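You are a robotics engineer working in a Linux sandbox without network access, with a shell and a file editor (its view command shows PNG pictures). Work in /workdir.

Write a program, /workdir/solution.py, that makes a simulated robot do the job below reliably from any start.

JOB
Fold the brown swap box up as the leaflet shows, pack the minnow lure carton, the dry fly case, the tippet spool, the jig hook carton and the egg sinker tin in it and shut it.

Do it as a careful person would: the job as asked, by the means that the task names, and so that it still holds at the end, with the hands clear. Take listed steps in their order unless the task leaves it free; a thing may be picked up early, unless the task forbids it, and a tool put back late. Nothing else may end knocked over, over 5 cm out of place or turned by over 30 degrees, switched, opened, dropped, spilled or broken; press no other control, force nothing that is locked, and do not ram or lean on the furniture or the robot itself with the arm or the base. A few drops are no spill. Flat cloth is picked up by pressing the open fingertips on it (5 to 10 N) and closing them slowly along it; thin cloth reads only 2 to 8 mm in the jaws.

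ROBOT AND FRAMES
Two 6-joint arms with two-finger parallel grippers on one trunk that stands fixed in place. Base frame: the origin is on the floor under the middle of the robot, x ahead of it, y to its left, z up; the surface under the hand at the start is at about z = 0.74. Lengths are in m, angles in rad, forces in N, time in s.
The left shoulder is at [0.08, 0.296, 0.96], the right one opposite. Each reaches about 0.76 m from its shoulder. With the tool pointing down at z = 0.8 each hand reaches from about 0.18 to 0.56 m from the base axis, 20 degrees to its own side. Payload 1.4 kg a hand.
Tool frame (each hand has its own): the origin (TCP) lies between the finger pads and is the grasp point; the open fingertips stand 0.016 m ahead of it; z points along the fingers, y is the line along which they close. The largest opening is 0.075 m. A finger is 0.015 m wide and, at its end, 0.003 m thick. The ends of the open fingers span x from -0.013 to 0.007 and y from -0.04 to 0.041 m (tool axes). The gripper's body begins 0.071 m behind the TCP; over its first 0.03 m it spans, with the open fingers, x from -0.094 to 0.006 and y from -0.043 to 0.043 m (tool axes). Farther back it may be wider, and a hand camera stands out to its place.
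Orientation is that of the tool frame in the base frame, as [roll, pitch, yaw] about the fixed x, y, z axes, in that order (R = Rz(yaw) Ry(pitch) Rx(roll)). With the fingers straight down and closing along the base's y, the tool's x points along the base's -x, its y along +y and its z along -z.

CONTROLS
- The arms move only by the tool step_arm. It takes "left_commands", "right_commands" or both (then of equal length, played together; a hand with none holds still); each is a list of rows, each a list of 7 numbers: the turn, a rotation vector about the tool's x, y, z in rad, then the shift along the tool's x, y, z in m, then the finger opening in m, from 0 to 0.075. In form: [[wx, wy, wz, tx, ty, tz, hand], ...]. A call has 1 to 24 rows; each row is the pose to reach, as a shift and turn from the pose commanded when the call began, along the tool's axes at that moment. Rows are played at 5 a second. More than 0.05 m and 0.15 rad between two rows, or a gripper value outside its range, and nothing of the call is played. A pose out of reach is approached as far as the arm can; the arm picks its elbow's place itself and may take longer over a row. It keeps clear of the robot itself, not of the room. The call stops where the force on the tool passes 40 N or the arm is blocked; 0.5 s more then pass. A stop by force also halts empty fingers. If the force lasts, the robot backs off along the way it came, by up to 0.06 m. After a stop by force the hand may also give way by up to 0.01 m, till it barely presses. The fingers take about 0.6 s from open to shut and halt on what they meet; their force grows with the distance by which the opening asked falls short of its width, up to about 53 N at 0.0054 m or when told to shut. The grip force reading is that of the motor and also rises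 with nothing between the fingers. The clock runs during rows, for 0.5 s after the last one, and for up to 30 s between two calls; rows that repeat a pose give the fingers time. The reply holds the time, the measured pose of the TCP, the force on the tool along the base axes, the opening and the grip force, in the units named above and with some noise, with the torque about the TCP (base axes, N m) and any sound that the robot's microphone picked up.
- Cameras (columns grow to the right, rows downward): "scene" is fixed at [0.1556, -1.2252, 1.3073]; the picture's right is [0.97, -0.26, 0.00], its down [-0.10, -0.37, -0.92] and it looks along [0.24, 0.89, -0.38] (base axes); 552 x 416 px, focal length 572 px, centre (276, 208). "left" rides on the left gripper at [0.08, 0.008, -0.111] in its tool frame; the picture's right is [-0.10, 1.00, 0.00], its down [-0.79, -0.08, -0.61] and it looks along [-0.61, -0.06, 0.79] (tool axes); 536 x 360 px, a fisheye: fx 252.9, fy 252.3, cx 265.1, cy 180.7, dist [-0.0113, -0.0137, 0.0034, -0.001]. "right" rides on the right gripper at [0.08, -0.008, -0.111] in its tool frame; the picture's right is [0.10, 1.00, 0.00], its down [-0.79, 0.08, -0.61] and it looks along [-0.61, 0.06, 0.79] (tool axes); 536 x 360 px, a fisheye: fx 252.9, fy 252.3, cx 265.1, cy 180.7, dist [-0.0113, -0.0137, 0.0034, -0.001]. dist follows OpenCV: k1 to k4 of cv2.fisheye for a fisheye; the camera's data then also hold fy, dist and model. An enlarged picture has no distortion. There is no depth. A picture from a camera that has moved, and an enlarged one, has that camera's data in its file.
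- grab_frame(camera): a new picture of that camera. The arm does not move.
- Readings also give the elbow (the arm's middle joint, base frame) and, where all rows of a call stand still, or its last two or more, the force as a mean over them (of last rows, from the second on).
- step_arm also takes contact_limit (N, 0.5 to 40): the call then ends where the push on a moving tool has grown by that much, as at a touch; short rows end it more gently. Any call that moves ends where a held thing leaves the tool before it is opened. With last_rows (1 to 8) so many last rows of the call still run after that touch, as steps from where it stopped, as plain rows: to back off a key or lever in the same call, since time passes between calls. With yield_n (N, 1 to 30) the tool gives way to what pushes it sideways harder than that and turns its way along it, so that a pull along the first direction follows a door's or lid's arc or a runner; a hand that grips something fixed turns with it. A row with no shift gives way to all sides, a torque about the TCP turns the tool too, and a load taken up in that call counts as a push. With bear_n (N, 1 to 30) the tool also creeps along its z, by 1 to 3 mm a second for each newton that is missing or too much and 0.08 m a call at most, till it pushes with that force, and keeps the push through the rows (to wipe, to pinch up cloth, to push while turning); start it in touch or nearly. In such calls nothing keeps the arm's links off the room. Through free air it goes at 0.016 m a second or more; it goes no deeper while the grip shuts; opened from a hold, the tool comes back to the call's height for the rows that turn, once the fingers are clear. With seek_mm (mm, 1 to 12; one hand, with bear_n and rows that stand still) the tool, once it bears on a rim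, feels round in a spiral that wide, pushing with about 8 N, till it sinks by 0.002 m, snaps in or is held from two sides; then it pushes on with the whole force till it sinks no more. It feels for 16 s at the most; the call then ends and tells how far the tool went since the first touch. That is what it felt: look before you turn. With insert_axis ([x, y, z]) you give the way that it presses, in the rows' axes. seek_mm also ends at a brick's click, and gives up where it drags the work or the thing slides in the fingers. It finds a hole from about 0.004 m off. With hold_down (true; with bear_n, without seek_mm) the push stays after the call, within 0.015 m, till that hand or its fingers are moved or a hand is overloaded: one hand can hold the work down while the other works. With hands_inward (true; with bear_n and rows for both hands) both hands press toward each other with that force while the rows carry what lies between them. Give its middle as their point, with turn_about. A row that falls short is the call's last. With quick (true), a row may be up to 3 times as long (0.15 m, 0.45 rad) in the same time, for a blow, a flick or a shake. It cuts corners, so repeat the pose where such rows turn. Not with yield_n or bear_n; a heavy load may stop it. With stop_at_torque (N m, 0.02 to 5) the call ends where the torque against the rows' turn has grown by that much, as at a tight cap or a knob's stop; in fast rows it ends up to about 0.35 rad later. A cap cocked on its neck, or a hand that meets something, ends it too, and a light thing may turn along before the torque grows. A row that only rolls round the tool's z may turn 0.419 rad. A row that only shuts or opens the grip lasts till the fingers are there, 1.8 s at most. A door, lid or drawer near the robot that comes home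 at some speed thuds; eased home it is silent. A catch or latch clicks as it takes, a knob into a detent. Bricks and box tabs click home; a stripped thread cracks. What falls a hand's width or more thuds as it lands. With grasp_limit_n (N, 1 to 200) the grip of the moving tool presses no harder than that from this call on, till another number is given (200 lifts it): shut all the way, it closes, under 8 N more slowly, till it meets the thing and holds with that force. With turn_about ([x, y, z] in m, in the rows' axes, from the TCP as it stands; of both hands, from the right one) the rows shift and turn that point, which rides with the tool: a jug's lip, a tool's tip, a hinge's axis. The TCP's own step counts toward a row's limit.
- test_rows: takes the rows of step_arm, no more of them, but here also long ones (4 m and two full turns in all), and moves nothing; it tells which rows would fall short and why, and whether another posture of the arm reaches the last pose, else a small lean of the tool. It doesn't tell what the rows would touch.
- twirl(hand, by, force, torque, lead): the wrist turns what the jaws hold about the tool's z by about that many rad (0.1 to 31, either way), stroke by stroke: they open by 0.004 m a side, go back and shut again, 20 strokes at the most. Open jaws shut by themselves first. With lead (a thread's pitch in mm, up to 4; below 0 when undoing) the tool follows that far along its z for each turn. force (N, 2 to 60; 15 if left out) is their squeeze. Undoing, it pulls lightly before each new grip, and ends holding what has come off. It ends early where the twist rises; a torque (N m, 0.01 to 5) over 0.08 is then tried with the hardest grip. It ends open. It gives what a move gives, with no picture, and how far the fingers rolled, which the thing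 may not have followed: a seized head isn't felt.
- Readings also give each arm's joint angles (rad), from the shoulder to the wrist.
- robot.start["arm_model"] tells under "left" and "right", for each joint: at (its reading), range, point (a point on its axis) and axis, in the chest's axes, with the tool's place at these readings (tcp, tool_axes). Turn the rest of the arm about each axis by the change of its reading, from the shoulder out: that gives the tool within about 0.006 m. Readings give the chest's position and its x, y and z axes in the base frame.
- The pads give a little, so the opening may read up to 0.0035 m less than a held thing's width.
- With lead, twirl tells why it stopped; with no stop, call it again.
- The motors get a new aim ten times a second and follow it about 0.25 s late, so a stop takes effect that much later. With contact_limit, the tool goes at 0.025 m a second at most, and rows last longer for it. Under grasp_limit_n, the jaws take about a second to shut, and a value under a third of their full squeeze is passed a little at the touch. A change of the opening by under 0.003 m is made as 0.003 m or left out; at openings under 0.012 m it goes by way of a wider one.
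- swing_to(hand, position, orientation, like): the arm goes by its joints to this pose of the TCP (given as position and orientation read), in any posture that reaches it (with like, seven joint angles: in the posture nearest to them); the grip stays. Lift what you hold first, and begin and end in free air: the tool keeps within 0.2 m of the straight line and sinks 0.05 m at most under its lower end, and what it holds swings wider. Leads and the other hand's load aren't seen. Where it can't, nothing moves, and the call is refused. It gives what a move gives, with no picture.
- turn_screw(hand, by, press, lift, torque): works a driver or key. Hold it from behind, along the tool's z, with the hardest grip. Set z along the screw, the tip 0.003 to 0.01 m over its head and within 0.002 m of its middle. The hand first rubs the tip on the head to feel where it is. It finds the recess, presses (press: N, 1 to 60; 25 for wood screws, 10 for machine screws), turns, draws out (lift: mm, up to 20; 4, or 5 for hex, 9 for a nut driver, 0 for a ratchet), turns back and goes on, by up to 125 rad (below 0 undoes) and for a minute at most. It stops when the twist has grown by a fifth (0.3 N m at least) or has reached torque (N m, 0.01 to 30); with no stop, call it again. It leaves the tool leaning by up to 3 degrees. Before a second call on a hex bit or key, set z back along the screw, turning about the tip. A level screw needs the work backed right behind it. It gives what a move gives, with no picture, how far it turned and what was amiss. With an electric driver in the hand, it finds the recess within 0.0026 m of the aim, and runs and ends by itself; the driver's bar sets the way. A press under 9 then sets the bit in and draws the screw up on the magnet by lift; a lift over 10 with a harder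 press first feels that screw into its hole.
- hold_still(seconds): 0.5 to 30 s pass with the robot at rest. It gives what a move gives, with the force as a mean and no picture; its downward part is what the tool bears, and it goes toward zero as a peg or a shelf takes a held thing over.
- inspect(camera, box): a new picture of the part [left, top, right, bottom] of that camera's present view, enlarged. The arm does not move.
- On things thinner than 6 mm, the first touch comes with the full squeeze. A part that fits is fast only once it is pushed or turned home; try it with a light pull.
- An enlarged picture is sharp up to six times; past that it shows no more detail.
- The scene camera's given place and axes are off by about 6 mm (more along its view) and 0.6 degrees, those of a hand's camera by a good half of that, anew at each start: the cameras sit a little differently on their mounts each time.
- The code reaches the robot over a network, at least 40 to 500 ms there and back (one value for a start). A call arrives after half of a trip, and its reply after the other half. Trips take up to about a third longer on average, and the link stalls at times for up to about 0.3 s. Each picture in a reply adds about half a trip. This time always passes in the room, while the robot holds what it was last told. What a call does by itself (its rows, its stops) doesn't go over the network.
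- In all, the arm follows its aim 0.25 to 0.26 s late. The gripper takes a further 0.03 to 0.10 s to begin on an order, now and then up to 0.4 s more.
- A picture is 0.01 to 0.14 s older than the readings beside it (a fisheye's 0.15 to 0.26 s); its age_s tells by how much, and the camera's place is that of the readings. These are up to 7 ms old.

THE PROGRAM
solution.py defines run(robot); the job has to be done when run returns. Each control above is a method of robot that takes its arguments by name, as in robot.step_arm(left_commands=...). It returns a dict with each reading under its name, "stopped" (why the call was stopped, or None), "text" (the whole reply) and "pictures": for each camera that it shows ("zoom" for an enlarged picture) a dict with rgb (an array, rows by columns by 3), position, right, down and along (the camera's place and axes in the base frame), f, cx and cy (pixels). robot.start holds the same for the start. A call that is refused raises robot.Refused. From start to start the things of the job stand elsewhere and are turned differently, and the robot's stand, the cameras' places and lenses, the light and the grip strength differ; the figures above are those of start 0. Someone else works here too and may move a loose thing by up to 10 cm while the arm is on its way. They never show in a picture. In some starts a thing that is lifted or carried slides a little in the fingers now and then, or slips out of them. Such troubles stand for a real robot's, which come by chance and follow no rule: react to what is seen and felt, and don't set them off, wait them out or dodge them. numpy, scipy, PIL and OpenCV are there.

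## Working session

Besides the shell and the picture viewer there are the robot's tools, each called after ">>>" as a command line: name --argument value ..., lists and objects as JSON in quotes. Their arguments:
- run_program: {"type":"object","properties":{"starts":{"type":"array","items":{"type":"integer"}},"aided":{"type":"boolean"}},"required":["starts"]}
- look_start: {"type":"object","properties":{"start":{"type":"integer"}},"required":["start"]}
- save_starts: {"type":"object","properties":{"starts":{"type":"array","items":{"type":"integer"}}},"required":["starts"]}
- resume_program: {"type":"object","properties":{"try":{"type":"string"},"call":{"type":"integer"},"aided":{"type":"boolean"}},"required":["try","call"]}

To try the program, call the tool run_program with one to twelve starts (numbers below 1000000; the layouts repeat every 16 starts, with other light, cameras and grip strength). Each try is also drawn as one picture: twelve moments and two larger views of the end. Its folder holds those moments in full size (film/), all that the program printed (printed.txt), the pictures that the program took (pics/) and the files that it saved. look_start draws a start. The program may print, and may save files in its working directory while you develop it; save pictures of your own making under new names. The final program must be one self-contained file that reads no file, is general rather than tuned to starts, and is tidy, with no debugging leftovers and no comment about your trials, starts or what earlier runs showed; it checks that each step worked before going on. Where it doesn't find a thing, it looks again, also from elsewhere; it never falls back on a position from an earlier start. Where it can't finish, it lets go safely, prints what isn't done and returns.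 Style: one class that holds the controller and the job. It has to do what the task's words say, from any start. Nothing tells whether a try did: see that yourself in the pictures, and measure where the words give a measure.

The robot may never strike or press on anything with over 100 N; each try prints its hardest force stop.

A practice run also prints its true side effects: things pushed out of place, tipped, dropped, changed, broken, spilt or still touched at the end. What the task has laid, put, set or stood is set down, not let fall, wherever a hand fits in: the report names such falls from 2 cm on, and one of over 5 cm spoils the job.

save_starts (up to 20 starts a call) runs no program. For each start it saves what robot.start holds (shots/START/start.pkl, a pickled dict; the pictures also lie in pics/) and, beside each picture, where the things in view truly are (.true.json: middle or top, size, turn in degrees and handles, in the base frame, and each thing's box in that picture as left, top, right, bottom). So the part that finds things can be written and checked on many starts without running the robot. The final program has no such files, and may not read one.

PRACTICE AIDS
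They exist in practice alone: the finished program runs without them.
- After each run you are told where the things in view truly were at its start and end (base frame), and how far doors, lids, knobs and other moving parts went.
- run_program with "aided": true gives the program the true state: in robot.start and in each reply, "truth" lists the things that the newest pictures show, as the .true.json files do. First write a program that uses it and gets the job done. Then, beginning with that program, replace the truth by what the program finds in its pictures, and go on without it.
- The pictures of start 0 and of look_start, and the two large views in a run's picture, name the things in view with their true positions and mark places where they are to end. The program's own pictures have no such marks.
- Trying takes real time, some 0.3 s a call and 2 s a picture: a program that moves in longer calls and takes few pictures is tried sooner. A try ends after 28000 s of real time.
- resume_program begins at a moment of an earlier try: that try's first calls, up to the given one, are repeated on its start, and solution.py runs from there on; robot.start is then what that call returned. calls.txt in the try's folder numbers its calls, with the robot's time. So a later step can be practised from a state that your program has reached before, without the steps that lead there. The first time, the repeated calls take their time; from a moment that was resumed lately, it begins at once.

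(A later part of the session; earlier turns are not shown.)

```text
truly, parts that move: brown swap box right side turns from 90 (shut) to 0 (open) degrees: 0 at the start, 0 to 141 on the way, 90.1 at the end; brown swap box right front ear turns from 90 (shut) to 0 (open) degrees: -0 at the start, -14 to 160 on the way, 89.6 at the end; brown swap box front wall turns from 90 (shut) to 0 (open) degrees: -0 at the start, -0.9 to 91 on the way, 89.4 at the end; brown swap box wall top turns from 90 (shut) to 0 (open) degrees: -0 at the start, -0 to 97.4 on the way, 81.1 at the end; brown swap box inner wall turns from 90 (shut) to 0 (open) degrees: 0 at the start, 0 to 106.5 on the way, 97.9 at the end; brown swap box right back ear turns from 90 (shut) to 0 (open) degrees: 0 at the start, -13.9 to 151.9 on the way, 89.3 at the end; brown swap box back wall turns from 90 (shut) to 0 (open) degrees: -0 at the start, -0.1 to 90.6 on the way, 87 at the end; brown swap box left side turns from 90 (shut) to 0 (open) degrees: 0 at the start, 0 to 145.4 on the way, 89.1 at the end

start 160027: the program ran to its end; ended at 1433 s after 733 calls; force stops 1, the hardest at 40 N; side effects: none; picture: runs/072_start160027/film.png
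truly, at the start (base frame, m): brown swap box middle [0.4, -0.19, 0.741], turned -180.0 degrees; minnow lure carton middle [0.505, 0.13, 0.76], turned -90.0 degrees; brown swap box inside top [0.4, -0.192, 0.743], turned -180.0 degrees; dry fly case middle [0.42, 0.17, 0.757], turned -90.0 degrees; tippet spool middle [0.506, 0.03, 0.756], turned -71.0 degrees; jig hook carton middle [0.42, 0.078, 0.757], turned -90.0 degrees; egg sinker tin middle [0.351, 0.072, 0.758], turned -84.0 degrees; brown swap box right front ear middle [0.277, -0.085, 0.741], turned to -0.0 degrees (shut 90.0, open 0.0); brown swap box right side middle [0.277, -0.19, 0.741], turned to 0.0 degrees (shut 90.0, open 0.0); swap goods board middle [0.4, 0.13, 0.744], turned -90.0 degrees; brown swap box front wall middle [0.4, -0.087, 0.741], turned to -0.0 degrees (shut 90.0, open 0.0); brown swap box wall top middle [0.4, -0.062, 0.741], turned to -0.0 degrees (shut 90.0, open 0.0); brown swap box inner wall middle [0.4, -0.038, 0.741], turned to 0.0 degrees (shut 90.0, open 0.0); brown swap box right back ear middle [0.277, -0.293, 0.741], turned to 0.0 degrees (shut 90.0, open 0.0); brown swap box back wall middle [0.4, -0.294, 0.741], turned to -0.0 degrees (shut 90.0, open 0.0); brown swap box left front ear middle [0.523, -0.085, 0.741], turned to -0.0 degrees (shut 90.0, open 0.0)
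truly, at the end (base frame, m): brown swap box middle [0.394, -0.18, 0.741], turned 170.0 degrees; brown swap box inside top [0.394, -0.182, 0.743], turned 170.0 degrees; brown swap box back wall middle [0.38, -0.262, 0.763], turned to 87.0 degrees (shut 90.0, open 0.0); brown swap box right back ear middle [0.305, -0.245, 0.763], turned to 89.3 degrees (shut 90.0, open 0.0); brown swap box lid middle [0.393, -0.187, 0.784], turned to 93.1 degrees (shut 90.0, open 0.0); brown swap box right lid wing middle [0.297, -0.168, 0.768], turned to 87.5 degrees (shut 90.0, open 0.0); brown swap box right side middle [0.294, -0.163, 0.763], turned to 89.9 degrees (shut 90.0, open 0.0); swap goods board middle [0.4, 0.13, 0.744], turned -90.0 degrees; brown swap box left side middle [0.495, -0.198, 0.763], turned to 89.1 degrees (shut 90.0, open 0.0); brown swap box wall top middle [0.408, -0.103, 0.785], turned to 81.1 degrees (shut 90.0, open 0.0); brown swap box lid flap middle [0.406, -0.111, 0.767], turned to 86.3 degrees (shut 90.0, open 0.0); brown swap box inner wall middle [0.407, -0.107, 0.764], turned to 97.8 degrees (shut 90.0, open 0.0); brown swap box right front ear middle [0.334, -0.09, 0.763], turned to 89.5 degrees (shut 90.0, open 0.0); brown swap box front wall middle [0.408, -0.1, 0.763], turned to 89.4 degrees (shut 90.0, open 0.0)
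truly, parts that move: brown swap box right front ear turns from 90 (shut) to 0 (open) degrees: -0 at the start, -11.6 to 154.5 on the way, 89.5 at the end; brown swap box right side turns from 90 (shut) to 0 (open) degrees: 0 at the start, 0 to 139.9 on the way, 89.9 at the end; brown swap box front wall turns from 90 (shut) to 0 (open) degrees: -0 at the start, -0.5 to 90.9 on the way, 89.4 at the end; brown swap box wall top turns from 90 (shut) to 0 (open) degrees: -0 at the start, -0 to 97.4 on the way, 81.1 at the end; brown swap box inner wall turns from 90 (shut) to 0 (open) degrees: 0 at the start, 0 to 106.2 on the way, 97.8 at the end; brown swap box right back ear turns from 90 (shut) to 0 (open) degrees: 0 at the start, -11.6 to 149.2 on the way, 89.3 at the end; brown swap box back wall turns from 90 (shut) to 0 (open) degrees: -0 at the start, -0 to 90.6 on the way, 87 at the end; brown swap box left front ear turns from 90 (shut) to 0 (open) degrees: -0 at the start, -24.8 to 157.7 on the way, 89.5 at the end

start 160013: the program ran to its end; ended at 1357 s after 780 calls; force stops 0; side effects: none; picture: runs/072_start160013/film.png
truly, at the start (base frame, m): brown swap box middle [0.45, -0.14, 0.741], turned -180.0 degrees; minnow lure carton middle [0.564, 0.178, 0.76], turned -90.0 degrees; brown swap box inside top [0.45, -0.142, 0.743], turned -180.0 degrees; dry fly case middle [0.479, 0.217, 0.757], turned -90.0 degrees; tippet spool middle [0.342, 0.274, 0.756], turned -146.0 degrees; jig hook carton middle [0.48, 0.125, 0.757], turned -90.0 degrees; egg sinker tin middle [0.314, 0.184, 0.757], turned -112.0 degrees; swap goods board middle [0.459, 0.177, 0.744], turned -90.0 degrees; brown swap box right side middle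 [0.327, -0.14, 0.741], turned to 0.0 degrees (shut 90.0, open 0.0); brown swap box right front ear middle [0.327, -0.035, 0.741], turned to -0.0 degrees (shut 90.0, open 0.0); brown swap box inner wall middle [0.45, 0.012, 0.741], turned to 0.0 degrees (shut 90.0, open 0.0); brown swap box wall top middle [0.45, -0.012, 0.741], turned to -0.0 degrees (shut 90.0, open 0.0); brown swap box front wall middle [0.45, -0.037, 0.741], turned to -0.0 degrees (shut 90.0, open 0.0); brown swap box right back ear middle [0.327, -0.243, 0.741], turned to 0.0 degrees (shut 90.0, open 0.0); brown swap box back wall middle [0.45, -0.244, 0.741], turned to -0.0 degrees (shut 90.0, open 0.0); brown swap box left front ear middle [0.573, -0.035, 0.741], turned to -0.0 degrees (shut 90.0, open 0.0)
truly, at the end (base frame, m): brown swap box middle [0.408, -0.128, 0.741], turned 171.0 degrees; brown swap box inside top [0.407, -0.13, 0.743], turned 171.0 degrees; brown swap box right back ear middle [0.319, -0.193, 0.763], turned to 89.3 degrees (shut 90.0, open 0.0); brown swap box back wall middle [0.395, -0.21, 0.763], turned to 87.0 degrees (shut 90.0, open 0.0); swap goods board middle [0.46, 0.177, 0.744], turned -90.0 degrees; brown swap box lid middle [0.407, -0.135, 0.785], turned to 92.8 degrees (shut 90.0, open 0.0); brown swap box right lid wing middle [0.31, -0.117, 0.768], turned to 87.6 degrees (shut 90.0, open 0.0); brown swap box right side middle [0.307, -0.112, 0.763], turned to 90.1 degrees (shut 90.0, open 0.0); brown swap box left side middle [0.508, -0.144, 0.763], turned to 89.1 degrees (shut 90.0, open 0.0)
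truly, parts that move: brown swap box right side turns from 90 (shut) to 0 (open) degrees: 0 at the start, 0 to 137.7 on the way, 90.1 at the end; brown swap box right front ear turns from 90 (shut) to 0 (open) degrees: -0 at the start, -6.9 to 159.2 on the way, 89.6 at the end; brown swap box inner wall turns from 90 (shut) to 0 (open) degrees: 0 at the start, 0 to 106.5 on the way, 95.9 at the end; brown swap box wall top turns from 90 (shut) to 0 (open) degrees: -0 at the start, -0 to 97.5 on the way, 83.1 at the end; brown swap box front wall turns from 90 (shut) to 0 (open) degrees: -0 at the start, -1.1 to 91 on the way, 89.4 at the end; brown swap box right back ear turns from 90 (shut) to 0 (open) degrees: 0 at the start, -6.9 to 150.6 on the way, 89.3 at the end; brown swap box back wall turns from 90 (shut) to 0 (open) degrees: -0 at the start, -0 to 90.6 on the way, 87 at the end; brown swap box left front ear turns from 90 (shut) to 0 (open) degrees: -0 at the start, -23.3 to 151.3 on the way, 89.5 at the end

start 160002: the program ran to its end; ended at 1482 s after 852 calls; force stops 1, the hardest at 40 N; side effects: none; picture: runs/072_start160002/film.png
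truly, at the start (base frame, m): brown swap box middle [0.35, -0.09, 0.741], turned -180.0 degrees; minnow lure carton middle [0.469, 0.232, 0.76], turned -86.0 degrees; brown swap box inside top [0.35, -0.092, 0.743], turned -180.0 degrees; dry fly case middle [0.382, 0.267, 0.757], turned -86.0 degrees; tippet spool middle [0.298, 0.292, 0.757], turned 106.0 degrees; jig hook carton middle [0.388, 0.175, 0.757], turned -86.0 degrees; egg sinker tin middle [0.462, 0.125, 0.755], turned -76.0 degrees; swap goods board middle [0.364, 0.225, 0.744], turned -86.0 degrees; brown swap box right front ear middle [0.227, 0.015, 0.741], turned to -0.0 degrees (shut 90.0, open 0.0); brown swap box right side middle [0.227, -0.09, 0.741], turned to 0.0 degrees (shut 90.0, open 0.0); brown swap box front wall middle [0.35, 0.013, 0.741], turned to -0.0 degrees (shut 90.0, open 0.0); brown swap box wall top middle [0.35, 0.038, 0.741], turned to -0.0 degrees (shut 90.0, open 0.0); brown swap box inner wall middle [0.35, 0.062, 0.741], turned to 0.0 degrees (shut 90.0, open 0.0); brown swap box right back ear middle [0.227, -0.193, 0.741], turned to 0.0 degrees (shut 90.0, open 0.0); brown swap box back wall middle [0.35, -0.194, 0.741], turned to -0.0 degrees (shut 90.0, open 0.0); brown swap box left front ear middle [0.473, 0.015, 0.741], turned to -0.0 degrees (shut 90.0, open 0.0)
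truly, at the end (base frame, m): brown swap box middle [0.407, -0.082, 0.741], turned -180.0 degrees; brown swap box inside top [0.407, -0.083, 0.743], turned -180.0 degrees; swap goods board middle [0.364, 0.225, 0.744], turned -86.0 degrees; brown swap box right back ear middle [0.33, -0.16, 0.763], turned to 89.4 degrees (shut 90.0, open 0.0); brown swap box back wall middle [0.407, -0.164, 0.763], turned to 87.0 degrees (shut 90.0, open 0.0); brown swap box right lid wing middle [0.309, -0.086, 0.768], turned to 87.7 degrees (shut 90.0, open 0.0); brown swap box lid middle [0.407, -0.089, 0.784], turned to 93.0 degrees (shut 90.0, open 0.0); brown swap box right side middle [0.306, -0.082, 0.763], turned to 90.8 degrees (shut 90.0, open 0.0)
truly, parts that move: brown swap box right front ear turns from 90 (shut) to 0 (open) degrees: -0 at the start, -10.2 to 156.7 on the way, 89.6 at the end; brown swap box right side turns from 90 (shut) to 0 (open) degrees: 0 at the start, 0 to 139.2 on the way, 90.8 at the end; brown swap box front wall turns from 90 (shut) to 0 (open) degrees: -0 at the start, -0.8 to 90.8 on the way, 89.4 at the end; brown swap box wall top turns from 90 (shut) to 0 (open) degrees: -0 at the start, -0 to 98.1 on the way, 83.5 at the end; brown swap box inner wall turns from 90 (shut) to 0 (open) degrees: 0 at the start, 0 to 109 on the way, 95.5 at the end; brown swap box right back ear turns from 90 (shut) to 0 (open) degrees: 0 at the start, -10.1 to 153.2 on the way, 89.4 at the end; brown swap box back wall turns from 90 (shut) to 0 (open) degrees: -0 at the start, -0.4 to 90.6 on the way, 87 at the end; brown swap box left front ear turns from 90 (shut) to 0 (open) degrees: -0 at the start, -24.7 to 151.4 on the way, 89.5 at the end

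start 160004: the program ran to its end; ended at 1288 s after 729 calls; force stops 0; side effects: none; picture: runs/072_start160004/film.png
truly, at the start (base frame, m): brown swap box middle [0.4, -0.14, 0.741], turned -180.0 degrees; minnow lure carton middle [0.5, 0.17, 0.76], turned -94.0 degrees; brown swap box inside top [0.4, -0.142, 0.743], turned -180.0 degrees; dry fly case middle [0.418, 0.216, 0.757], turned -94.0 degrees; tippet spool middle [0.35, 0.228, 0.757], turned -174.0 degrees; jig hook carton middle [0.411, 0.124, 0.757], turned -94.0 degrees; egg sinker tin middle [0.244, 0.084, 0.755], turned -80.0 degrees; brown swap box right front ear middle [0.277, -0.035, 0.741], turned to -0.0 degrees (shut 90.0, open 0.0); brown swap box right side middle [0.277, -0.14, 0.741], turned to 0.0 degrees (shut 90.0, open 0.0); swap goods board middle [0.395, 0.177, 0.744], turned -94.0 degrees; brown swap box front wall middle [0.4, -0.037, 0.741], turned to -0.0 degrees (shut 90.0, open 0.0); brown swap box wall top middle [0.4, -0.012, 0.741], turned to -0.0 degrees (shut 90.0, open 0.0); brown swap box inner wall middle [0.4, 0.012, 0.741], turned to 0.0 degrees (shut 90.0, open 0.0); brown swap box right back ear middle [0.277, -0.243, 0.741], turned to 0.0 degrees (shut 90.0, open 0.0); brown swap box back wall middle [0.4, -0.244, 0.741], turned to -0.0 degrees (shut 90.0, open 0.0); brown swap box left front ear middle [0.523, -0.035, 0.741], turned to -0.0 degrees (shut 90.0, open 0.0)
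truly, at the end (base frame, m): brown swap box middle [0.408, -0.091, 0.741], turned -179.0 degrees; brown swap box inside top [0.408, -0.092, 0.743], turned -179.0 degrees; swap goods board middle [0.395, 0.178, 0.744], turned -94.0 degrees; brown swap box right back ear middle [0.333, -0.171, 0.763], turned to 89.3 degrees (shut 90.0, open 0.0); brown swap box back wall middle [0.41, -0.173, 0.763], turned to 87.0 degrees (shut 90.0, open 0.0); brown swap box right lid wing middle [0.31, -0.097, 0.768], turned to 87.5 degrees (shut 90.0, open 0.0); brown swap box lid middle [0.408, -0.098, 0.785], turned to 92.8 degrees (shut 90.0, open 0.0); brown swap box right side middle [0.306, -0.093, 0.763], turned to 89.8 degrees (shut 90.0, open 0.0)
truly, parts that move: brown swap box right front ear turns from 90 (shut) to 0 (open) degrees: -0 at the start, -9.1 to 158.2 on the way, 89.5 at the end; brown swap box right side turns from 90 (shut) to 0 (open) degrees: 0 at the start, 0 to 138.7 on the way, 89.8 at the end; brown swap box front wall turns from 90 (shut) to 0 (open) degrees: -0 at the start, -0.9 to 91.1 on the way, 89.3 at the end; brown swap box wall top turns from 90 (shut) to 0 (open) degrees: -0 at the start, -0 to 97.4 on the way, 83.3 at the end; brown swap box inner wall turns from 90 (shut) to 0 (open) degrees: 0 at the start, 0 to 107.2 on the way, 95.6 at the end; brown swap box right back ear turns from 90 (shut) to 0 (open) degrees: 0 at the start, -9.1 to 154.7 on the way, 89.3 at the end; brown swap box back wall turns from 90 (shut) to 0 (open) degrees: -0 at the start, -0 to 90.7 on the way, 87 at the end; brown swap box left front ear turns from 90 (shut) to 0 (open) degrees: -0 at the start, -21.1 to 157 on the way, 89.5 at the end

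start 160009: the program ran to its end; ended at 1859 s after 1020 calls; force stops 0; side effects: none; picture: runs/072_start160009/film.png
truly, at the start (base frame, m): brown swap box middle [0.35, -0.24, 0.741], turned -180.0 degrees; minnow lure carton middle [0.462, 0.062, 0.76], turned -98.0 degrees; brown swap box inside top [0.35, -0.242, 0.743], turned -180.0 degrees; dry fly case middle [0.383, 0.114, 0.757], turned -98.0 degrees; tippet spool middle [0.227, 0.169, 0.756], turned 90.0 degrees; jig hook carton middle [0.371, 0.023, 0.757], turned -98.0 degrees; egg sinker tin middle [0.216, 0.003, 0.758], turned 136.0 degrees; brown swap box right side middle [0.227, -0.24, 0.741], turned to 0.0 degrees (shut 90.0, open 0.0); brown swap box front wall middle [0.35, -0.137, 0.741], turned to -0.0 degrees (shut 90.0, open 0.0); brown swap box back wall middle [0.35, -0.344, 0.741], turned to -0.0 degrees (shut 90.0, open 0.0); brown swap box wall top middle [0.35, -0.112, 0.741], turned to -0.0 degrees (shut 90.0, open 0.0); brown swap box right front ear middle [0.227, -0.135, 0.741], turned to -0.0 degrees (shut 90.0, open 0.0); swap goods board middle [0.358, 0.077, 0.744], turned -98.0 degrees; brown swap box right back ear middle [0.227, -0.343, 0.741], turned to 0.0 degrees (shut 90.0, open 0.0); brown swap box inner wall middle [0.35, -0.088, 0.741], turned to 0.0 degrees (shut 90.0, open 0.0); brown swap box left side middle [0.473, -0.24, 0.741], turned to 0.0 degrees (shut 90.0, open 0.0)
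truly, at the end (base frame, m): brown swap box middle [0.38, -0.177, 0.741], turned 171.0 degrees; brown swap box inside top [0.38, -0.178, 0.743], turned 171.0 degrees; brown swap box back wall middle [0.367, -0.258, 0.763], turned to 87.0 degrees (shut 90.0, open 0.0); brown swap box right back ear middle [0.292, -0.242, 0.763], turned to 89.4 degrees (shut 90.0, open 0.0); brown swap box lid middle [0.379, -0.184, 0.785], turned to 92.7 degrees (shut 90.0, open 0.0); brown swap box right lid wing middle [0.283, -0.165, 0.768], turned to 87.4 degrees (shut 90.0, open 0.0); brown swap box right side middle [0.28, -0.161, 0.763], turned to 89.1 degrees (shut 90.0, open 0.0); brown swap box left side middle [0.481, -0.193, 0.763], turned to 89.1 degrees (shut 90.0, open 0.0); swap goods board middle [0.358, 0.077, 0.744], turned -98.0 degrees; brown swap box wall top middle [0.393, -0.099, 0.785], turned to 78.8 degrees (shut 90.0, open 0.0); brown swap box lid flap middle [0.392, -0.107, 0.768], turned to 86.7 degrees (shut 90.0, open 0.0); brown swap box inner wall middle [0.392, -0.103, 0.765], turned to 100.1 degrees (shut 90.0, open 0.0); box leaflet middle [0.666, -0.287, 0.873], turned -85.0 degrees; brown swap box right front ear middle [0.319, -0.087, 0.763], turned to 89.5 degrees (shut 90.0, open 0.0); brown swap box front wall middle [0.393, -0.096, 0.763], turned to 89.4 degrees (shut 90.0, open 0.0)
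truly, parts that move: brown swap box right side turns from 90 (shut) to 0 (open) degrees: 0 at the start, 0 to 139.3 on the way, 89.1 at the end; brown swap box front wall turns from 90 (shut) to 0 (open) degrees: -0 at the start, -1.5 to 91.1 on the way, 89.4 at the end; brown swap box back wall turns from 90 (shut) to 0 (open) degrees: -0 at the start, -0.4 to 90.7 on the way, 87 at the end; brown swap box wall top turns from 90 (shut) to 0 (open) degrees: -0 at the start, -0.1 to 96.7 on the way, 78.8 at the end; brown swap box right front ear turns from 90 (shut) to 0 (open) degrees: -0 at the start, -10.3 to 155.3 on the way, 89.5 at the end; brown swap box right back ear turns from 90 (shut) to 0 (open) degrees: 0 at the start, -10.2 to 154.1 on the way, 89.4 at the end; brown swap box inner wall turns from 90 (shut) to 0 (open) degrees: 0 at the start, 0 to 107.6 on the way, 100.1 at the end; brown swap box left side turns from 90 (shut) to 0 (open) degrees: 0 at the start, 0 to 142.1 on the way, 89.1 at the end

start 160007: the program ran to its end; ended at 1660 s after 873 calls; force stops 0; side effects: none; picture: runs/072_start160007/film.png
truly, at the start (base frame, m): brown swap box middle [0.35, -0.24, 0.741], turned -180.0 degrees; minnow lure carton middle [0.454, 0.071, 0.76], turned -95.0 degrees; brown swap box inside top [0.35, -0.242, 0.743], turned -180.0 degrees; dry fly case middle [0.372, 0.118, 0.757], turned -95.0 degrees; tippet spool middle [0.208, 0.151, 0.756], turned -29.0 degrees; jig hook carton middle [0.365, 0.027, 0.757], turned -95.0 degrees; egg sinker tin middle [0.294, -0.01, 0.758], turned 167.0 degrees; brown swap box front wall middle [0.35, -0.137, 0.741], turned to -0.0 degrees (shut 90.0, open 0.0); brown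 swap box wall top middle [0.35, -0.112, 0.741], turned to -0.0 degrees (shut 90.0, open 0.0); brown swap box left side middle [0.473, -0.24, 0.741], turned to 0.0 degrees (shut 90.0, open 0.0); brown swap box inner wall middle [0.35, -0.088, 0.741], turned to 0.0 degrees (shut 90.0, open 0.0); brown swap box back wall middle [0.35, -0.344, 0.741], turned to -0.0 degrees (shut 90.0, open 0.0); brown swap box left front ear middle [0.473, -0.135, 0.741], turned to -0.0 degrees (shut 90.0, open 0.0); swap goods board middle [0.349, 0.08, 0.744], turned -95.0 degrees; brown swap box right side middle [0.227, -0.24, 0.741], turned to 0.0 degrees (shut 90.0, open 0.0); brown swap box right front ear middle [0.227, -0.135, 0.741], turned to -0.0 degrees (shut 90.0, open 0.0)
truly, at the end (base frame, m): brown swap box middle [0.386, -0.164, 0.741], turned 169.0 degrees; brown swap box inside top [0.386, -0.165, 0.743], turned 169.0 degrees; brown swap box back wall middle [0.37, -0.245, 0.763], turned to 87.0 degrees (shut 90.0, open 0.0); brown swap box right back ear middle [0.295, -0.226, 0.763], turned to 89.3 degrees (shut 90.0, open 0.0); brown swap box lid middle [0.385, -0.171, 0.785], turned to 92.9 degrees (shut 90.0, open 0.0); brown swap box right lid wing middle [0.289, -0.149, 0.768], turned to 87.3 degrees (shut 90.0, open 0.0); brown swap box right side middle [0.286, -0.144, 0.763], turned to 89.1 degrees (shut 90.0, open 0.0); brown swap box left side middle [0.486, -0.183, 0.763], turned to 89.1 degrees (shut 90.0, open 0.0); swap goods board middle [0.349, 0.08, 0.744], turned -95.0 degrees; box leaflet middle [0.651, -0.261, 0.873], turned -97.0 degrees; brown swap box wall top middle [0.401, -0.086, 0.785], turned to 80.9 degrees (shut 90.0, open 0.0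); brown swap box lid flap middle [0.399, -0.095, 0.767], turned to 86.5 degrees (shut 90.0, open 0.0); brown swap box inner wall middle [0.4, -0.09, 0.764], turned to 98.0 degrees (shut 90.0, open 0.0); brown swap box right front ear middle [0.328, -0.072, 0.763], turned to 89.5 degrees (shut 90.0, open 0.0); brown swap box front wall middle [0.402, -0.083, 0.763], turned to 89.4 degrees (shut 90.0, open 0.0)
truly, parts that move: brown swap box front wall turns from 90 (shut) to 0 (open) degrees: -0 at the start, -1.3 to 90.9 on the way, 89.4 at the end; brown swap box wall top turns from 90 (shut) to 0 (open) degrees: -0 at the start, -0 to 96.3 on the way, 80.9 at the end; brown swap box left side turns from 90 (shut) to 0 (open) degrees: 0 at the start, 0 to 144.5 on the way, 89.1 at the end; brown swap box inner wall turns from 90 (shut) to 0 (open) degrees: 0 at the start, 0 to 108.5 on the way, 98 at the end; brown swap box back wall turns from 90 (shut) to 0 (open) degrees: -0 at the start, -0.2 to 90.6 on the way, 87 at the end; brown swap box left front ear turns from 90 (shut) to 0 (open) degrees: -0 at the start, -23.9 to 156.7 on the way, 89.5 at the end; brown swap box right side turns from 90 (shut) to 0 (open) degrees: 0 at the start, 0 to 140.7 on the way, 89.1 at the end; brown swap box right front ear turns from 90 (shut) to 0 (open) degrees: -0 at the start, -13.2 to 155.3 on the way, 89.5 at the end
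```

```bash
cd /workdir && cat runs/072_start160001/printed.txt | tail -5; awk '/===== pack/,/===== shut/' runs/072_start160001/log.txt | grep -E "STOP|TROUBLE| grasp | laid | aside |minnow" | cut -c1-220 | head -80
```

```text
  spot 605 l minnow 0.64  [183. 279.]
  spot 608 l minnow 0.85  [173. 278.]
  spot 618 l minnow 0.61  [180. 271.]
  spot 622 l minnow 10.71  [180. 271.]
# 631 grasp left t 1267.8 tip [183.9 270.4  17.3] miss [ 3.1 -1.2  2.1] [-0.3 -0.6  0. ] F [ 1.8 -0.5  2.2] gap 0.0323 grip 7.8
# 632 STOP stopped in row 15 (left hand): the held thing left the tool; the commanded pose is now the
  spot 638 l minnow 0.48  [132. 206.]
  spot 641 l minnow 0.39  [131. 210.]
  spot 644 l minnow 0.41  [119. 210.]
  spot 645 s minnow 0.47  [107. 198.]
  spot 648 l minnow 0.43  [115. 203.]
  spot 651 l minnow 0.47  [119. 212.]
  spot 654 l minnow 0.47  [118. 205.]
  spot 655 s minnow 0.48  [110. 195.]
  spot 658 l minnow 0.10  [ 92. 189.]
  spot 662 l minnow 0.26  [154. 186.]
  spot 666 l minnow 0.41  [109. 200.]
  spot 669 l minnow 0.58  [205. 202.]
# 688 grasp left t 1368.8 tip [ 96.6 298.8  10. ] miss [ 0.7 -2.2 -0.3] [ 0.   0.1 -0.1] F [-2.1  0.   0.3] gap 0.0439 grip 6.2
# 698 laid left t 1385.0 tip [ 9.2 16.4  6.8] miss [-1.1 -1.3  4.7] [-0.1  0.1  0.3] F [0.6 0.  3.6] gap 0.0439 grip 6.3
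# 726 grasp left t 1420.9 tip [-58.4 345.8   5.6] miss [-3.3  2.1 -1.7] [0.2 0.2 0.3] F [ 2.8 -0.8 -0.2] gap 0.049 grip 11.9
# 736 laid left t 1438.0 tip [-55.  -35.9   9.3] miss [-2.1  0.5  7.2] [0.1 0.1 0.1] F [-0.1  1.   4.5] gap 0.049 grip 11.7
# 765 grasp left t 1472.5 tip [112.9 212.3   8.7] miss [-1.5 -1.2 -2.1] [ 0.3  0.  -0. ] F [-0.1  0.2  0.7] gap 0.0374 grip 7.9
# 766 STOP stopped in row 7 (left hand): the held thing left the tool; the commanded pose is now the 
# 795 grasp left t 1510.4 tip [ -8.4 240.9  11. ] miss [-1.8  0.3 -1.3] [-0.   0.1  0.1] F [ 2.9 -0.3 -0.4] gap 0.0411 grip 11.7
# 805 laid left t 1526.3 tip [ 11.2 -49.4  11. ] miss [ 0.6 -3.4  8.9] [-0.8 -0.5 -0.1] F [-1.7  3.3  5.5] gap 0.0411 grip 10.9
  spot 812 l minnow 0.37  [201. 206.]
  spot 815 l minnow 0.41  [120. 196.]
  spot 818 l minnow 0.44  [127. 203.]
  spot 819 s minnow 0.48  [147. 188.]
  spot 822 l minnow 0.34  [131. 191.]
  spot 825 l minnow 0.42  [127. 207.]
  spot 828 l minnow 0.47  [127. 199.]
  spot 829 s minnow 0.49  [119. 193.]
  spot 832 l minnow 0.21  [ 39. -48.]
  spot 836 l minnow 0.26  [156. 187.]
  spot 840 l minnow 0.39  [119. 200.]
  spot 843 l minnow 0.57  [214. 199.]
  spot 849 l minnow 10.53  [211. 204.]
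# 862 grasp left t 1626.6 tip [210.9 201.4  14.6] miss [-0.6 -2.5 -0.1] [ 0.3 -0.8 -0.1] F [ 9.3 -3.5 -1.5] gap 0.019 grip 0.0
  spot 867 l minnow 0.25  [47.  2.]
  spot 870 l minnow 0.15  [51. 13.]
  spot 873 l minnow 0.49  [216. 145.]
  spot 874 s minnow 0.50  [200. 157.]
  spot 877 l minnow 0.37  [117. 193.]
  spot 880 l minnow 0.43  [122. 211.]
  spot 883 l minnow 0.47  [123. 201.]
  spot 884 s minnow 0.46  [115. 196.]
  spot 887 l minnow 0.16  [ 42. -52.]
  spot 891 l minnow 0.27  [167. 179.]
  spot 895 l minnow 0.40  [116. 200.]
  spot 898 l minnow 0.56  [209. 196.]
# 926 grasp left t 1735.0 tip [110.3 208.2  10.3] miss [-1.3  1.2 -0.6] [0.  0.5 0.5] F [-2.3  0.5  0.2] gap 0.0371 grip 11.6
# 933 laid left t 1747.5 tip [-57.3  22.3  11.4] miss [-4.3  1.1  9.3] [ 0.2  0.2 -0.1] F [-1.5  2.2  5.2] gap 0.0374 grip 6.4
  spot 940 l minnow 0.35  [198. 203.]
  spot 943 l minnow 0.27  [167. 179.]
  spot 946 l minnow 0.32  [201. 194.]
  spot 947 s minnow 0.53  [203. 189.]
  spot 950 l minnow 0.30  [206. 206.]
  spot 953 l minnow 0.41  [203. 210.]
  spot 956 l minnow 0.29  [170. 174.]
  spot 957 s minnow 0.51  [207. 209.]
  spot 960 l minnow 0.15  [ 37. -47.]
  spot 964 l minnow 0.27  [197. 198.]
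  spot 968 l minnow 0.27  [201. 208.]
  spot 971 l minnow 0.66  [209. 196.]
  spot 975 l minnow 10.45  [206. 206.]
# 987 grasp left t 1845.8 tip [205.4 191.   15.3] miss [-4.  -4.8  0.9] [ 0.   0.  -0.7] F [-2.6  1.8  1. ] gap 0.0211 grip 0.0
  spot 992 l minnow 0.24  [47.  1.]
  spot 995 l minnow 0.14  [52. 15.]
  spot 998 l minnow 0.40  [210. 187.]
  spot 999 s minnow 0.55  [202. 196.]
  spot 1002 l minnow 0.27  [169. 166.]
  spot 1005 l minnow 0.38  [204. 197.]
  spot 1008 l minnow 0.28  [200. 177.]
  spot 1009 s minnow 0.54  [202. 195.]
  spot 1012 l minnow 0.18  [ 38. -64.]
  spot 1016 l minnow 0.11  [184. 197.]
  spot 1020 l minnow 0.26  [164. 164.]
  spot 1023 l minnow 0.46  [219. 201.]
```

View /workdir/runs/072_start160001/film.png

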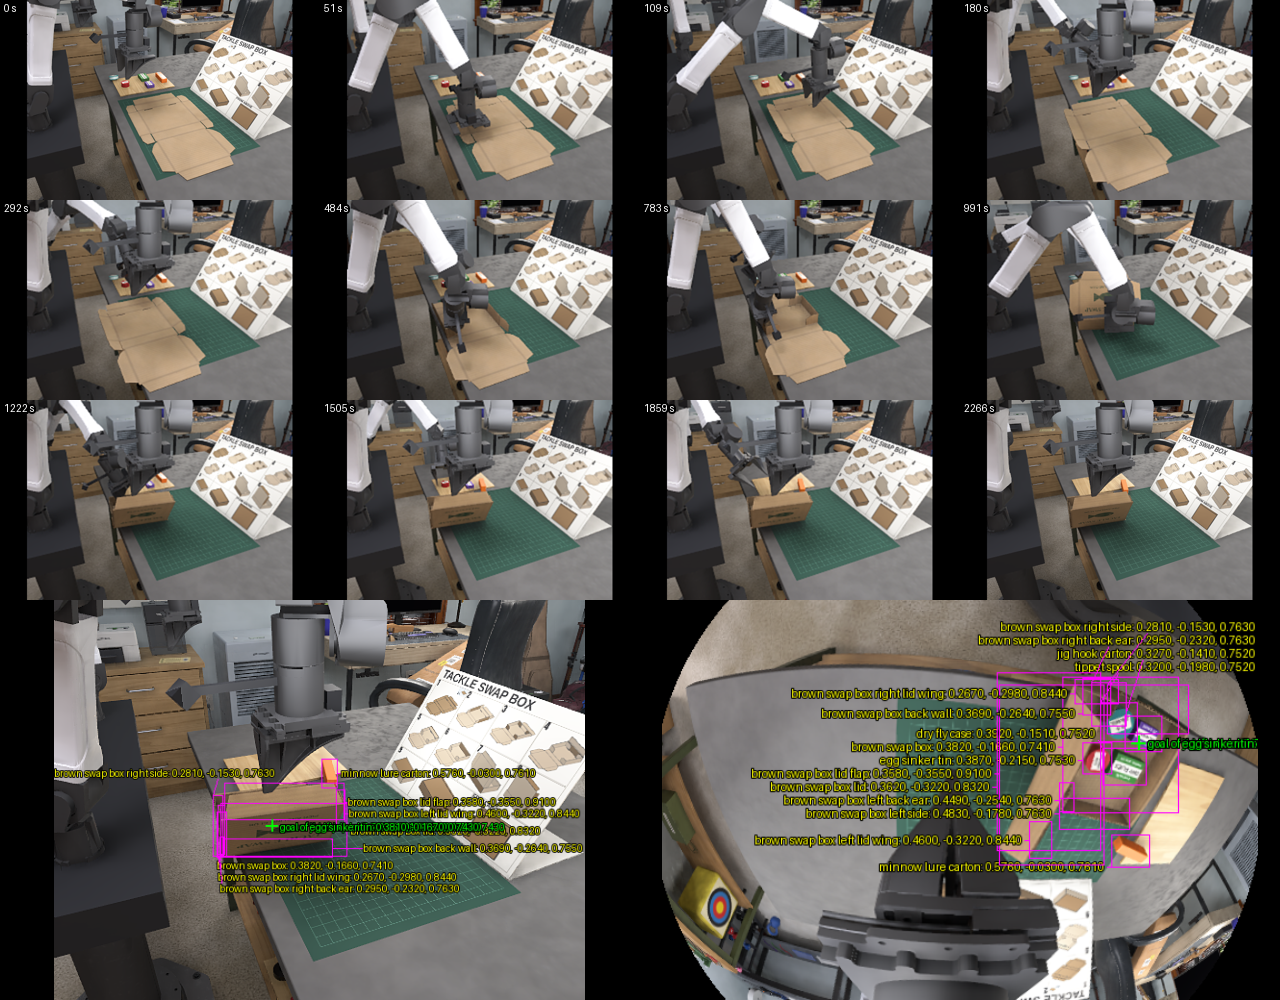

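```bash
cd /workdir && sed -n 1,150p src/e_pack.py; sed -n 225,300p src/a_geo.py
```

```text
    # ------------------------------------------------------------------ finding the goods

    def beside_box(self, view):
        """Which pixels of a picture neither the fingers nor the box's walls and lid take up."""
        hidden, (eye, axes, _) = view.hidden.copy(), self.camera(view)
        for panel, R, t in list(zip(PANELS.values(), *self.placed_panels()))[1:]:
            outline = np.linspace(panel.outline, np.roll(panel.outline, -1, 0), 8, axis=1).reshape(-1, 2) @ R.T[:2] + t
            outline[:, 2] = np.maximum(outline[:, 2], TABLE + 0.015)
            cv2.fillPoly(hidden, [project(view.pic, (outline - eye) @ axes).astype(np.int32)], 1)
        return hidden == 0

    def over_box(self, points):
        return (np.abs(self.local(points)[..., :2]) < (0.105, 0.085)).all(-1)

    def foot(self, places):
        """The middle of a thing's underside at some places (x, y, yaw): in the box, or on, at or beside the board."""
        points = places * (1, 1, 0) + TABLE * UP
        beyond = (np.abs(points - self.home - BOARD_MIDDLE)[..., :2] - (0.14, 0.095)).max(-1)
        level = np.where(self.over_box(points), CARD, np.interp(beyond, (0, 0.018, 0.028), (BOARD, 0.005, 0)))
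        return points + level[..., None] * UP

    def resemblance(self, view, image, thing, places, band):
        """How well a thing would explain a picture at each of some places, by its outline, its colour and its label;
        and how much of its top would be in sight."""
        def seen(points):
            return sample(image, project(view.pic, (points - eye) @ axes))

        def mean(values, *samples):
            shown = np.min(samples, 0)[..., 3]
            return (values * shown).sum(1) / (0.3 + 0.7 * shown).sum(1)

        eye, axes, _ = self.camera(view)
        turns = Rotation.from_euler("z", places[:, 2:], degrees=True).as_matrix().transpose(0, 2, 1)
        middle = self.foot(places)[:, None]
        rim, normals = thing.rim @ turns, thing.normals @ turns
        far = (((eye - middle - rim) * normals).sum(2) < 0)[..., None]
        top = far | thing.pale_side
        edge, across = middle + rim + top * thing.height * UP, band * (normals + (far - 0.5) * UP)
        inner, outer, beyond = seen(edge - across), seen(edge + across), seen(edge + 0.008 * normals)
        weights = np.where(far, (1, 0.8, 0, 0), np.where(top, (1, 0, 0, 0), (1, 0.5, 0, 0)))
        outline = mean((inner * weights).max(2) - (outer * weights).max(2), inner, outer)
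        spill = mean(beyond[..., 0] * (far == top)[..., 0], beyond)
        colour = np.minimum(mean(inner[..., 0], inner) / 0.3, 1) - 2 * spill
        on, *beside = np.split(seen(middle + thing.label @ turns), 3, axis=1)
        border = np.minimum(*beside)
        paler = 2 * (border[..., 2] - np.abs(on[..., 2])) / (np.abs(border[..., 2]) + 0.15)
        label = mean(np.clip(paler, -1, 1), on, border)
        white = np.minimum(mean(on[..., 1], on) / 0.2, 1)
        if not thing.labelled:
            label = white = np.clip(3 * mean(on[..., 0], on) - 1.7, 0, 1)
        score = 0.5 * outline + 0.2 * colour + (0.15 * label + 0.15 * white) * np.clip(2 * colour, 0, 1)
        return score * (0.6 + 0.4 * white), border[..., 3].mean(1)

    def spot(self, view, thing, hint):
        """How well a picture shows a thing, how much of it, and at which place (x, y, yaw); one where it is expected
        counts for more."""
        def best(place, shift, turn, band):
            shifts, turns = np.linspace(-shift, shift, 13), [0] if thing.round else np.linspace(-turn, turn, 13)
            places = place + np.stack(np.meshgrid(shifts, shifts, turns), -1).reshape(-1, 3)
            scores, shares = self.resemblance(view, image, thing, places, band)
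            return scores.max(), shares[scores.argmax()], places[scores.argmax()]

        def refined(place, bonus=0.0):
            score, share, place = best(best(place, 0.012, 15, 0.0025)[2], 0.004, 6, 0.0018)
            return score + bonus, share, place

        x0, y0, _ = self.home
        xs, ys = np.arange(x0 - 0.21, x0 + 0.27, 0.004), np.arange(y0 - 0.2, y0 + 0.56, 0.004)
        top, seen = self.top_view(view, xs, ys, TABLE + 0.018)
        mat = mat_hue(top * seen[..., None])
        image = np.dstack([likeness(view.rgb, thing, mat), self.beside_box(view)])
        colour = likeness(top, thing, mat)[..., 0] * seen
        blobs = cv2.GaussianBlur(colour, (0, 0), 4) - 1.5 * cv2.GaussianBlur(colour, (0, 0), 12)
        peaks = map(tuple, np.argwhere(blobs == ndimage.maximum_filter(blobs, 9)))
        rough = [best(vec(xs[i], ys[j], 0), 0.015 + thing.length / 3, 90, 0.004)[2]
                 for i, j in sorted(peaks, key=lambda cell: -blobs[cell])[:3] if blobs[i, j] > 0.008]
        return max([refined(hint, 0.1), *map(refined, rough)], key=lambda one: one[0])

    def locate(self, *names):
        """Find goods afresh with the left hand's camera: from where it is, from above where they were or seem to be,
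        then from other places. What was laid in the box and shows nowhere else is still there.
        Tells whether all were found."""
        def search(view):
            self.loosen(0.002, 1)
            agree, count = self.fit_box(view, 0.6)
            if count > 300 and agree < 0.42 * count:
                self.look("left")
            for name in list(hints):
                score, share, place, thing = *self.spot(view, GOODS[name], hints[name]), GOODS[name]
                for shape in upset(thing) if score < 0.55 else ():
                    other = self.spot(view, shape, hints[name])
                    if other[0] > max(0.85, score):
                        score, share, place, thing = *other, shape
                self.spotted(view, name, score * np.sign(share + score - 1.42 if score > 0.55 else 1), place, thing)
                close = view.camera == "left" and np.linalg.norm(place[:2] - self.tool("left")[0][:2]) < 0.17
                credible = agree > 0.6 * count or name not in self.laid or self.fits(thing, place)
                if close and credible and score > max(0.55, 1.42 - share):
                    self.goods[name], self.shapes[name] = place, thing
                    del hints[name]
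                elif score > 0.4:
                    hints[name] = place

        def as_laid(names):
            yaw = math.degrees(self.x[5])
            return {name: vec(*self.world(self.laid[name])[:2], yaw) for name in names if name in self.laid}

        hints = {name: self.goods.pop(name, (self.home + BOARD_MIDDLE) * (1, 1, 0)) for name in names}
        hints.update(as_laid(names))
        search(self.shoot("left"))
        for turn, offset in ((-60, None), (0, None), (-60, (-0.1, 0.32)), (60, None), (0, (0.08, 0.3)),
                             (-90, (0, 0.08)), (90, (0, 0.42)), (-100, None), (0, (0.15, 0.15)), (0, (-0.12, 0.15)),
                             (100, None)):
            if not hints:
                break
            x, y = self.home[:2] + offset if offset else next(iter(hints.values()))[:2]
            if self.oversee("left", vec(x, y, TABLE), 0.11, turn):
                search(self.shoot("left"))
                if hints and turn == 0:
                    search(self.zoom(self.home + (0, 0.25, 0), 0.3))
        self.goods.update(as_laid(hints))
        return all(name in self.goods for name in names)

    # ------------------------------------------------------------------ packing

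    def fits(self, thing, place):
        """Tells whether a thing at a place lies in the box, clear of where the lid, its wings and its flap come."""
        x, y, _ = self.local(thing.rim @ rz(place[2]).T + self.foot(place)).T
        return np.abs(x).max() < 0.09 and -0.086 < y.min() and y.max() < 0.065 and thing.height < HEADROOM

    def packed(self, name):
        return name in self.goods and self.fits(self.shapes[name], self.goods[name])

    def clearance(self, name, points):
        """How far some points keep from the box's walls and from the other goods."""
        x, y, z = np.moveaxis(self.local(points), -1, 0)
        gaps = [np.maximum(np.abs(np.maximum(np.abs(x) - 0.104, np.abs(y) - 0.078)) - 0.005, z - 0.047)]
        gaps += [np.maximum(outside(self.shapes[other], place, points), z - BOARD - self.shapes[other].height)
                 for other, place in self.goods.items() if other != name]
        return np.min(gaps, axis=(0, -1))

    def free_slot(self, name):
        """A thing's place in the box, or the nearest at which it and the fingers have room."""
        thing, shifts = self.shapes[name], np.arange(-0.12, 0.121, 0.003)
        spots = (thing.slot + np.stack(np.meshgrid(shifts, shifts), -1).reshape(-1, 2)) @ np.eye(2, 3)
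        spots = spots[np.abs(spots[:, 0]) + thing.width / 2 < 0.086]
        spots = spots[np.abs(spots[:, 1] + 0.006) + thing.length / 2 < 0.066]
        shape = np.r_[thing.rim, thing.rim[::4] / 2, jaws(thing.width + 0.008) @ lean(-90, 25, -90).T]
        room = np.minimum(self.clearance(name, self.world(spots[:, None] + shape + CARD * UP)), 0.003)
        return spots[np.argmax(20 * room - np.linalg.norm(spots[:, :2] - thing.slot, axis=1))]
        cell = np.clip(hit * 2000 + (400.5, 700.5), 0, (799, 1399)).astype(int)
        met = (PANEL_MAP[cell[..., 0], cell[..., 1]] == np.arange(len(turns))[:, None]) & (t > 0)
        first = np.where(met, np.minimum(first, t), first)
    return first


def good(width, length, height, hue, hue_spread, saturation, slot, pale_side=False, labelled=True):
    """A thing to pack: its size (round if as long as wide), colour and place in the box; points and normals of its
    outline, and points on its label and to either side of that."""
    turn = np.linspace(0, 2 * np.pi, 40, endpoint=False) + np.pi / 40
    normals = rim = np.c_[np.cos(turn), np.sin(turn), 0 * turn]
    label = np.r_[0.25 * rim[::4], 0.85 * rim[::4], 0.85 * rim[2::4]]
    if width != length:
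        rim = normals / np.abs(normals).max(1, keepdims=True)
        normals = np.trunc(rim)
        label = np.array([(x, y, 0) for x in (0, -0.75, 0.75) for y in np.linspace(-0.8, 0.8, 10)])
    half = vec(width / 2, length / 2, 0)
    return SimpleNamespace(width=width, length=length, height=height, round=width == length, slot=vec(*slot),
                           hue=hue, hue_spread=hue_spread, saturation=saturation, pale_side=pale_side,
                           rim=rim * half, normals=normals, label=label * half + height * UP, labelled=labelled)


def upset(thing):
    """A thing as it is when it lies on its label, and on its side."""
    colour = thing.hue, thing.hue_spread, thing.saturation
    return [good(width, thing.length, height, *colour, thing.slot, thing.pale_side, labelled=False)
            for width, height in ((thing.width, thing.height), (thing.height, thing.width))]


GOODS = {"minnow lure carton": good(0.03, 0.09, 0.024, 21, 8, 0.6, (0.063, 0.002)),
         "dry fly case": good(0.044, 0.066, 0.018, 110, 30, 0.25, (0.01, 0.018)),
         "tippet spool": good(0.05, 0.05, 0.018, 186, 21, 0.22, (-0.053, -0.036), pale_side=True),
         "jig hook carton": good(0.038, 0.046, 0.018, 265, 30, 0.22, (-0.053, 0.022)),
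         "egg sinker tin": good(0.042, 0.042, 0.02, 357, 14, 0.35, (0.01, -0.043))}


def outside(thing, place, points):
    """How far points lie outside the outline of a thing that stands at a place (x, y, yaw), seen from above."""
    offset = np.abs((points[..., :2] - place[:2]) @ rz(place[2])[:2, :2])
    if thing.round:
        return np.linalg.norm(offset, axis=-1) - thing.width / 2
    return (offset - (thing.width / 2, thing.length / 2)).max(-1)


def mat_hue(cells):
    """The green mat's hue, from the colours of cells of the table, if it takes up more of them than goods could."""
    hue, saturation, _ = cv2.cvtColor(cells.reshape(1, -1, 3) / 255, cv2.COLOR_RGB2HSV)[0].T
    green = hue[(np.abs(hue - 160) < 32) & (saturation > 0.15)]
    return np.median(green) if len(green) > 700 else np.inf


def likeness(rgb, thing, mat):
    """How much each pixel looks like a thing's colour rather than the mat's hue, and like its label or glare on it;
    and its saturation, which counts below zero for another hue."""
    hsv = cv2.cvtColor(cv2.GaussianBlur(rgb, (0, 0), 0.8) / 255, cv2.COLOR_RGB2HSV)
    hue, saturation, value = np.moveaxis(hsv, 2, 0)
    astray = np.abs((hue - thing.hue + 180) % 360 - 180) - thing.hue_spread
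    colour = np.clip(0.5 - 2 * astray / thing.hue_spread, 0, 1) * np.clip(value / 0.06 - 1.2, 0, 1)
    colour *= np.clip((saturation - thing.saturation) / 0.15 + 0.5, 0, 1) * np.clip(np.abs(hue - mat) / 4 - 1, 0, 1)
    white = np.clip((0.24 - saturation) / 0.14, 0, 1) * np.clip((value / np.percentile(value, 90) - 0.65) / 0.25, 0, 1)
    return np.stack([colour, white, saturation * np.clip((20 - astray) / 8, -1, 1)], 2).astype(np.float32)


def finger_parts(gap):
    """Convex pieces of the gripper in the tool frame, as corner points."""
    cuts = [(0.016, -0.006, 0.0025), (-0.012, -0.03, 0.0074), (-0.033, -0.05, 0.016), (-0.052, -0.08, 0.024),
            (-0.068, -0.094, 0.024)]
    parts = [np.array([[x, s * (gap / 2 + y), z] for z, x0, t in pair for x in (x0, 0.006) for y in (0, t)])
             for s in (1, -1) for pair in zip(cuts, cuts[1:])]
    return parts + [np.array([[x, y, z] for x in (-0.094, 0.008) for y in (-0.043, 0.043) for z in (-0.064, -0.1)])]


def fingertip(depth):
    """Corners of the end of the shut fingers, from the middle of their tips back to a depth, in tool axes."""
    thick = 0.003 + 0.17 * depth
    return np.array([[x, s * y, z] for x, y, z in ((.006, .003, 0), (-.006, .003, 0), (.006, thick, -depth),
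```

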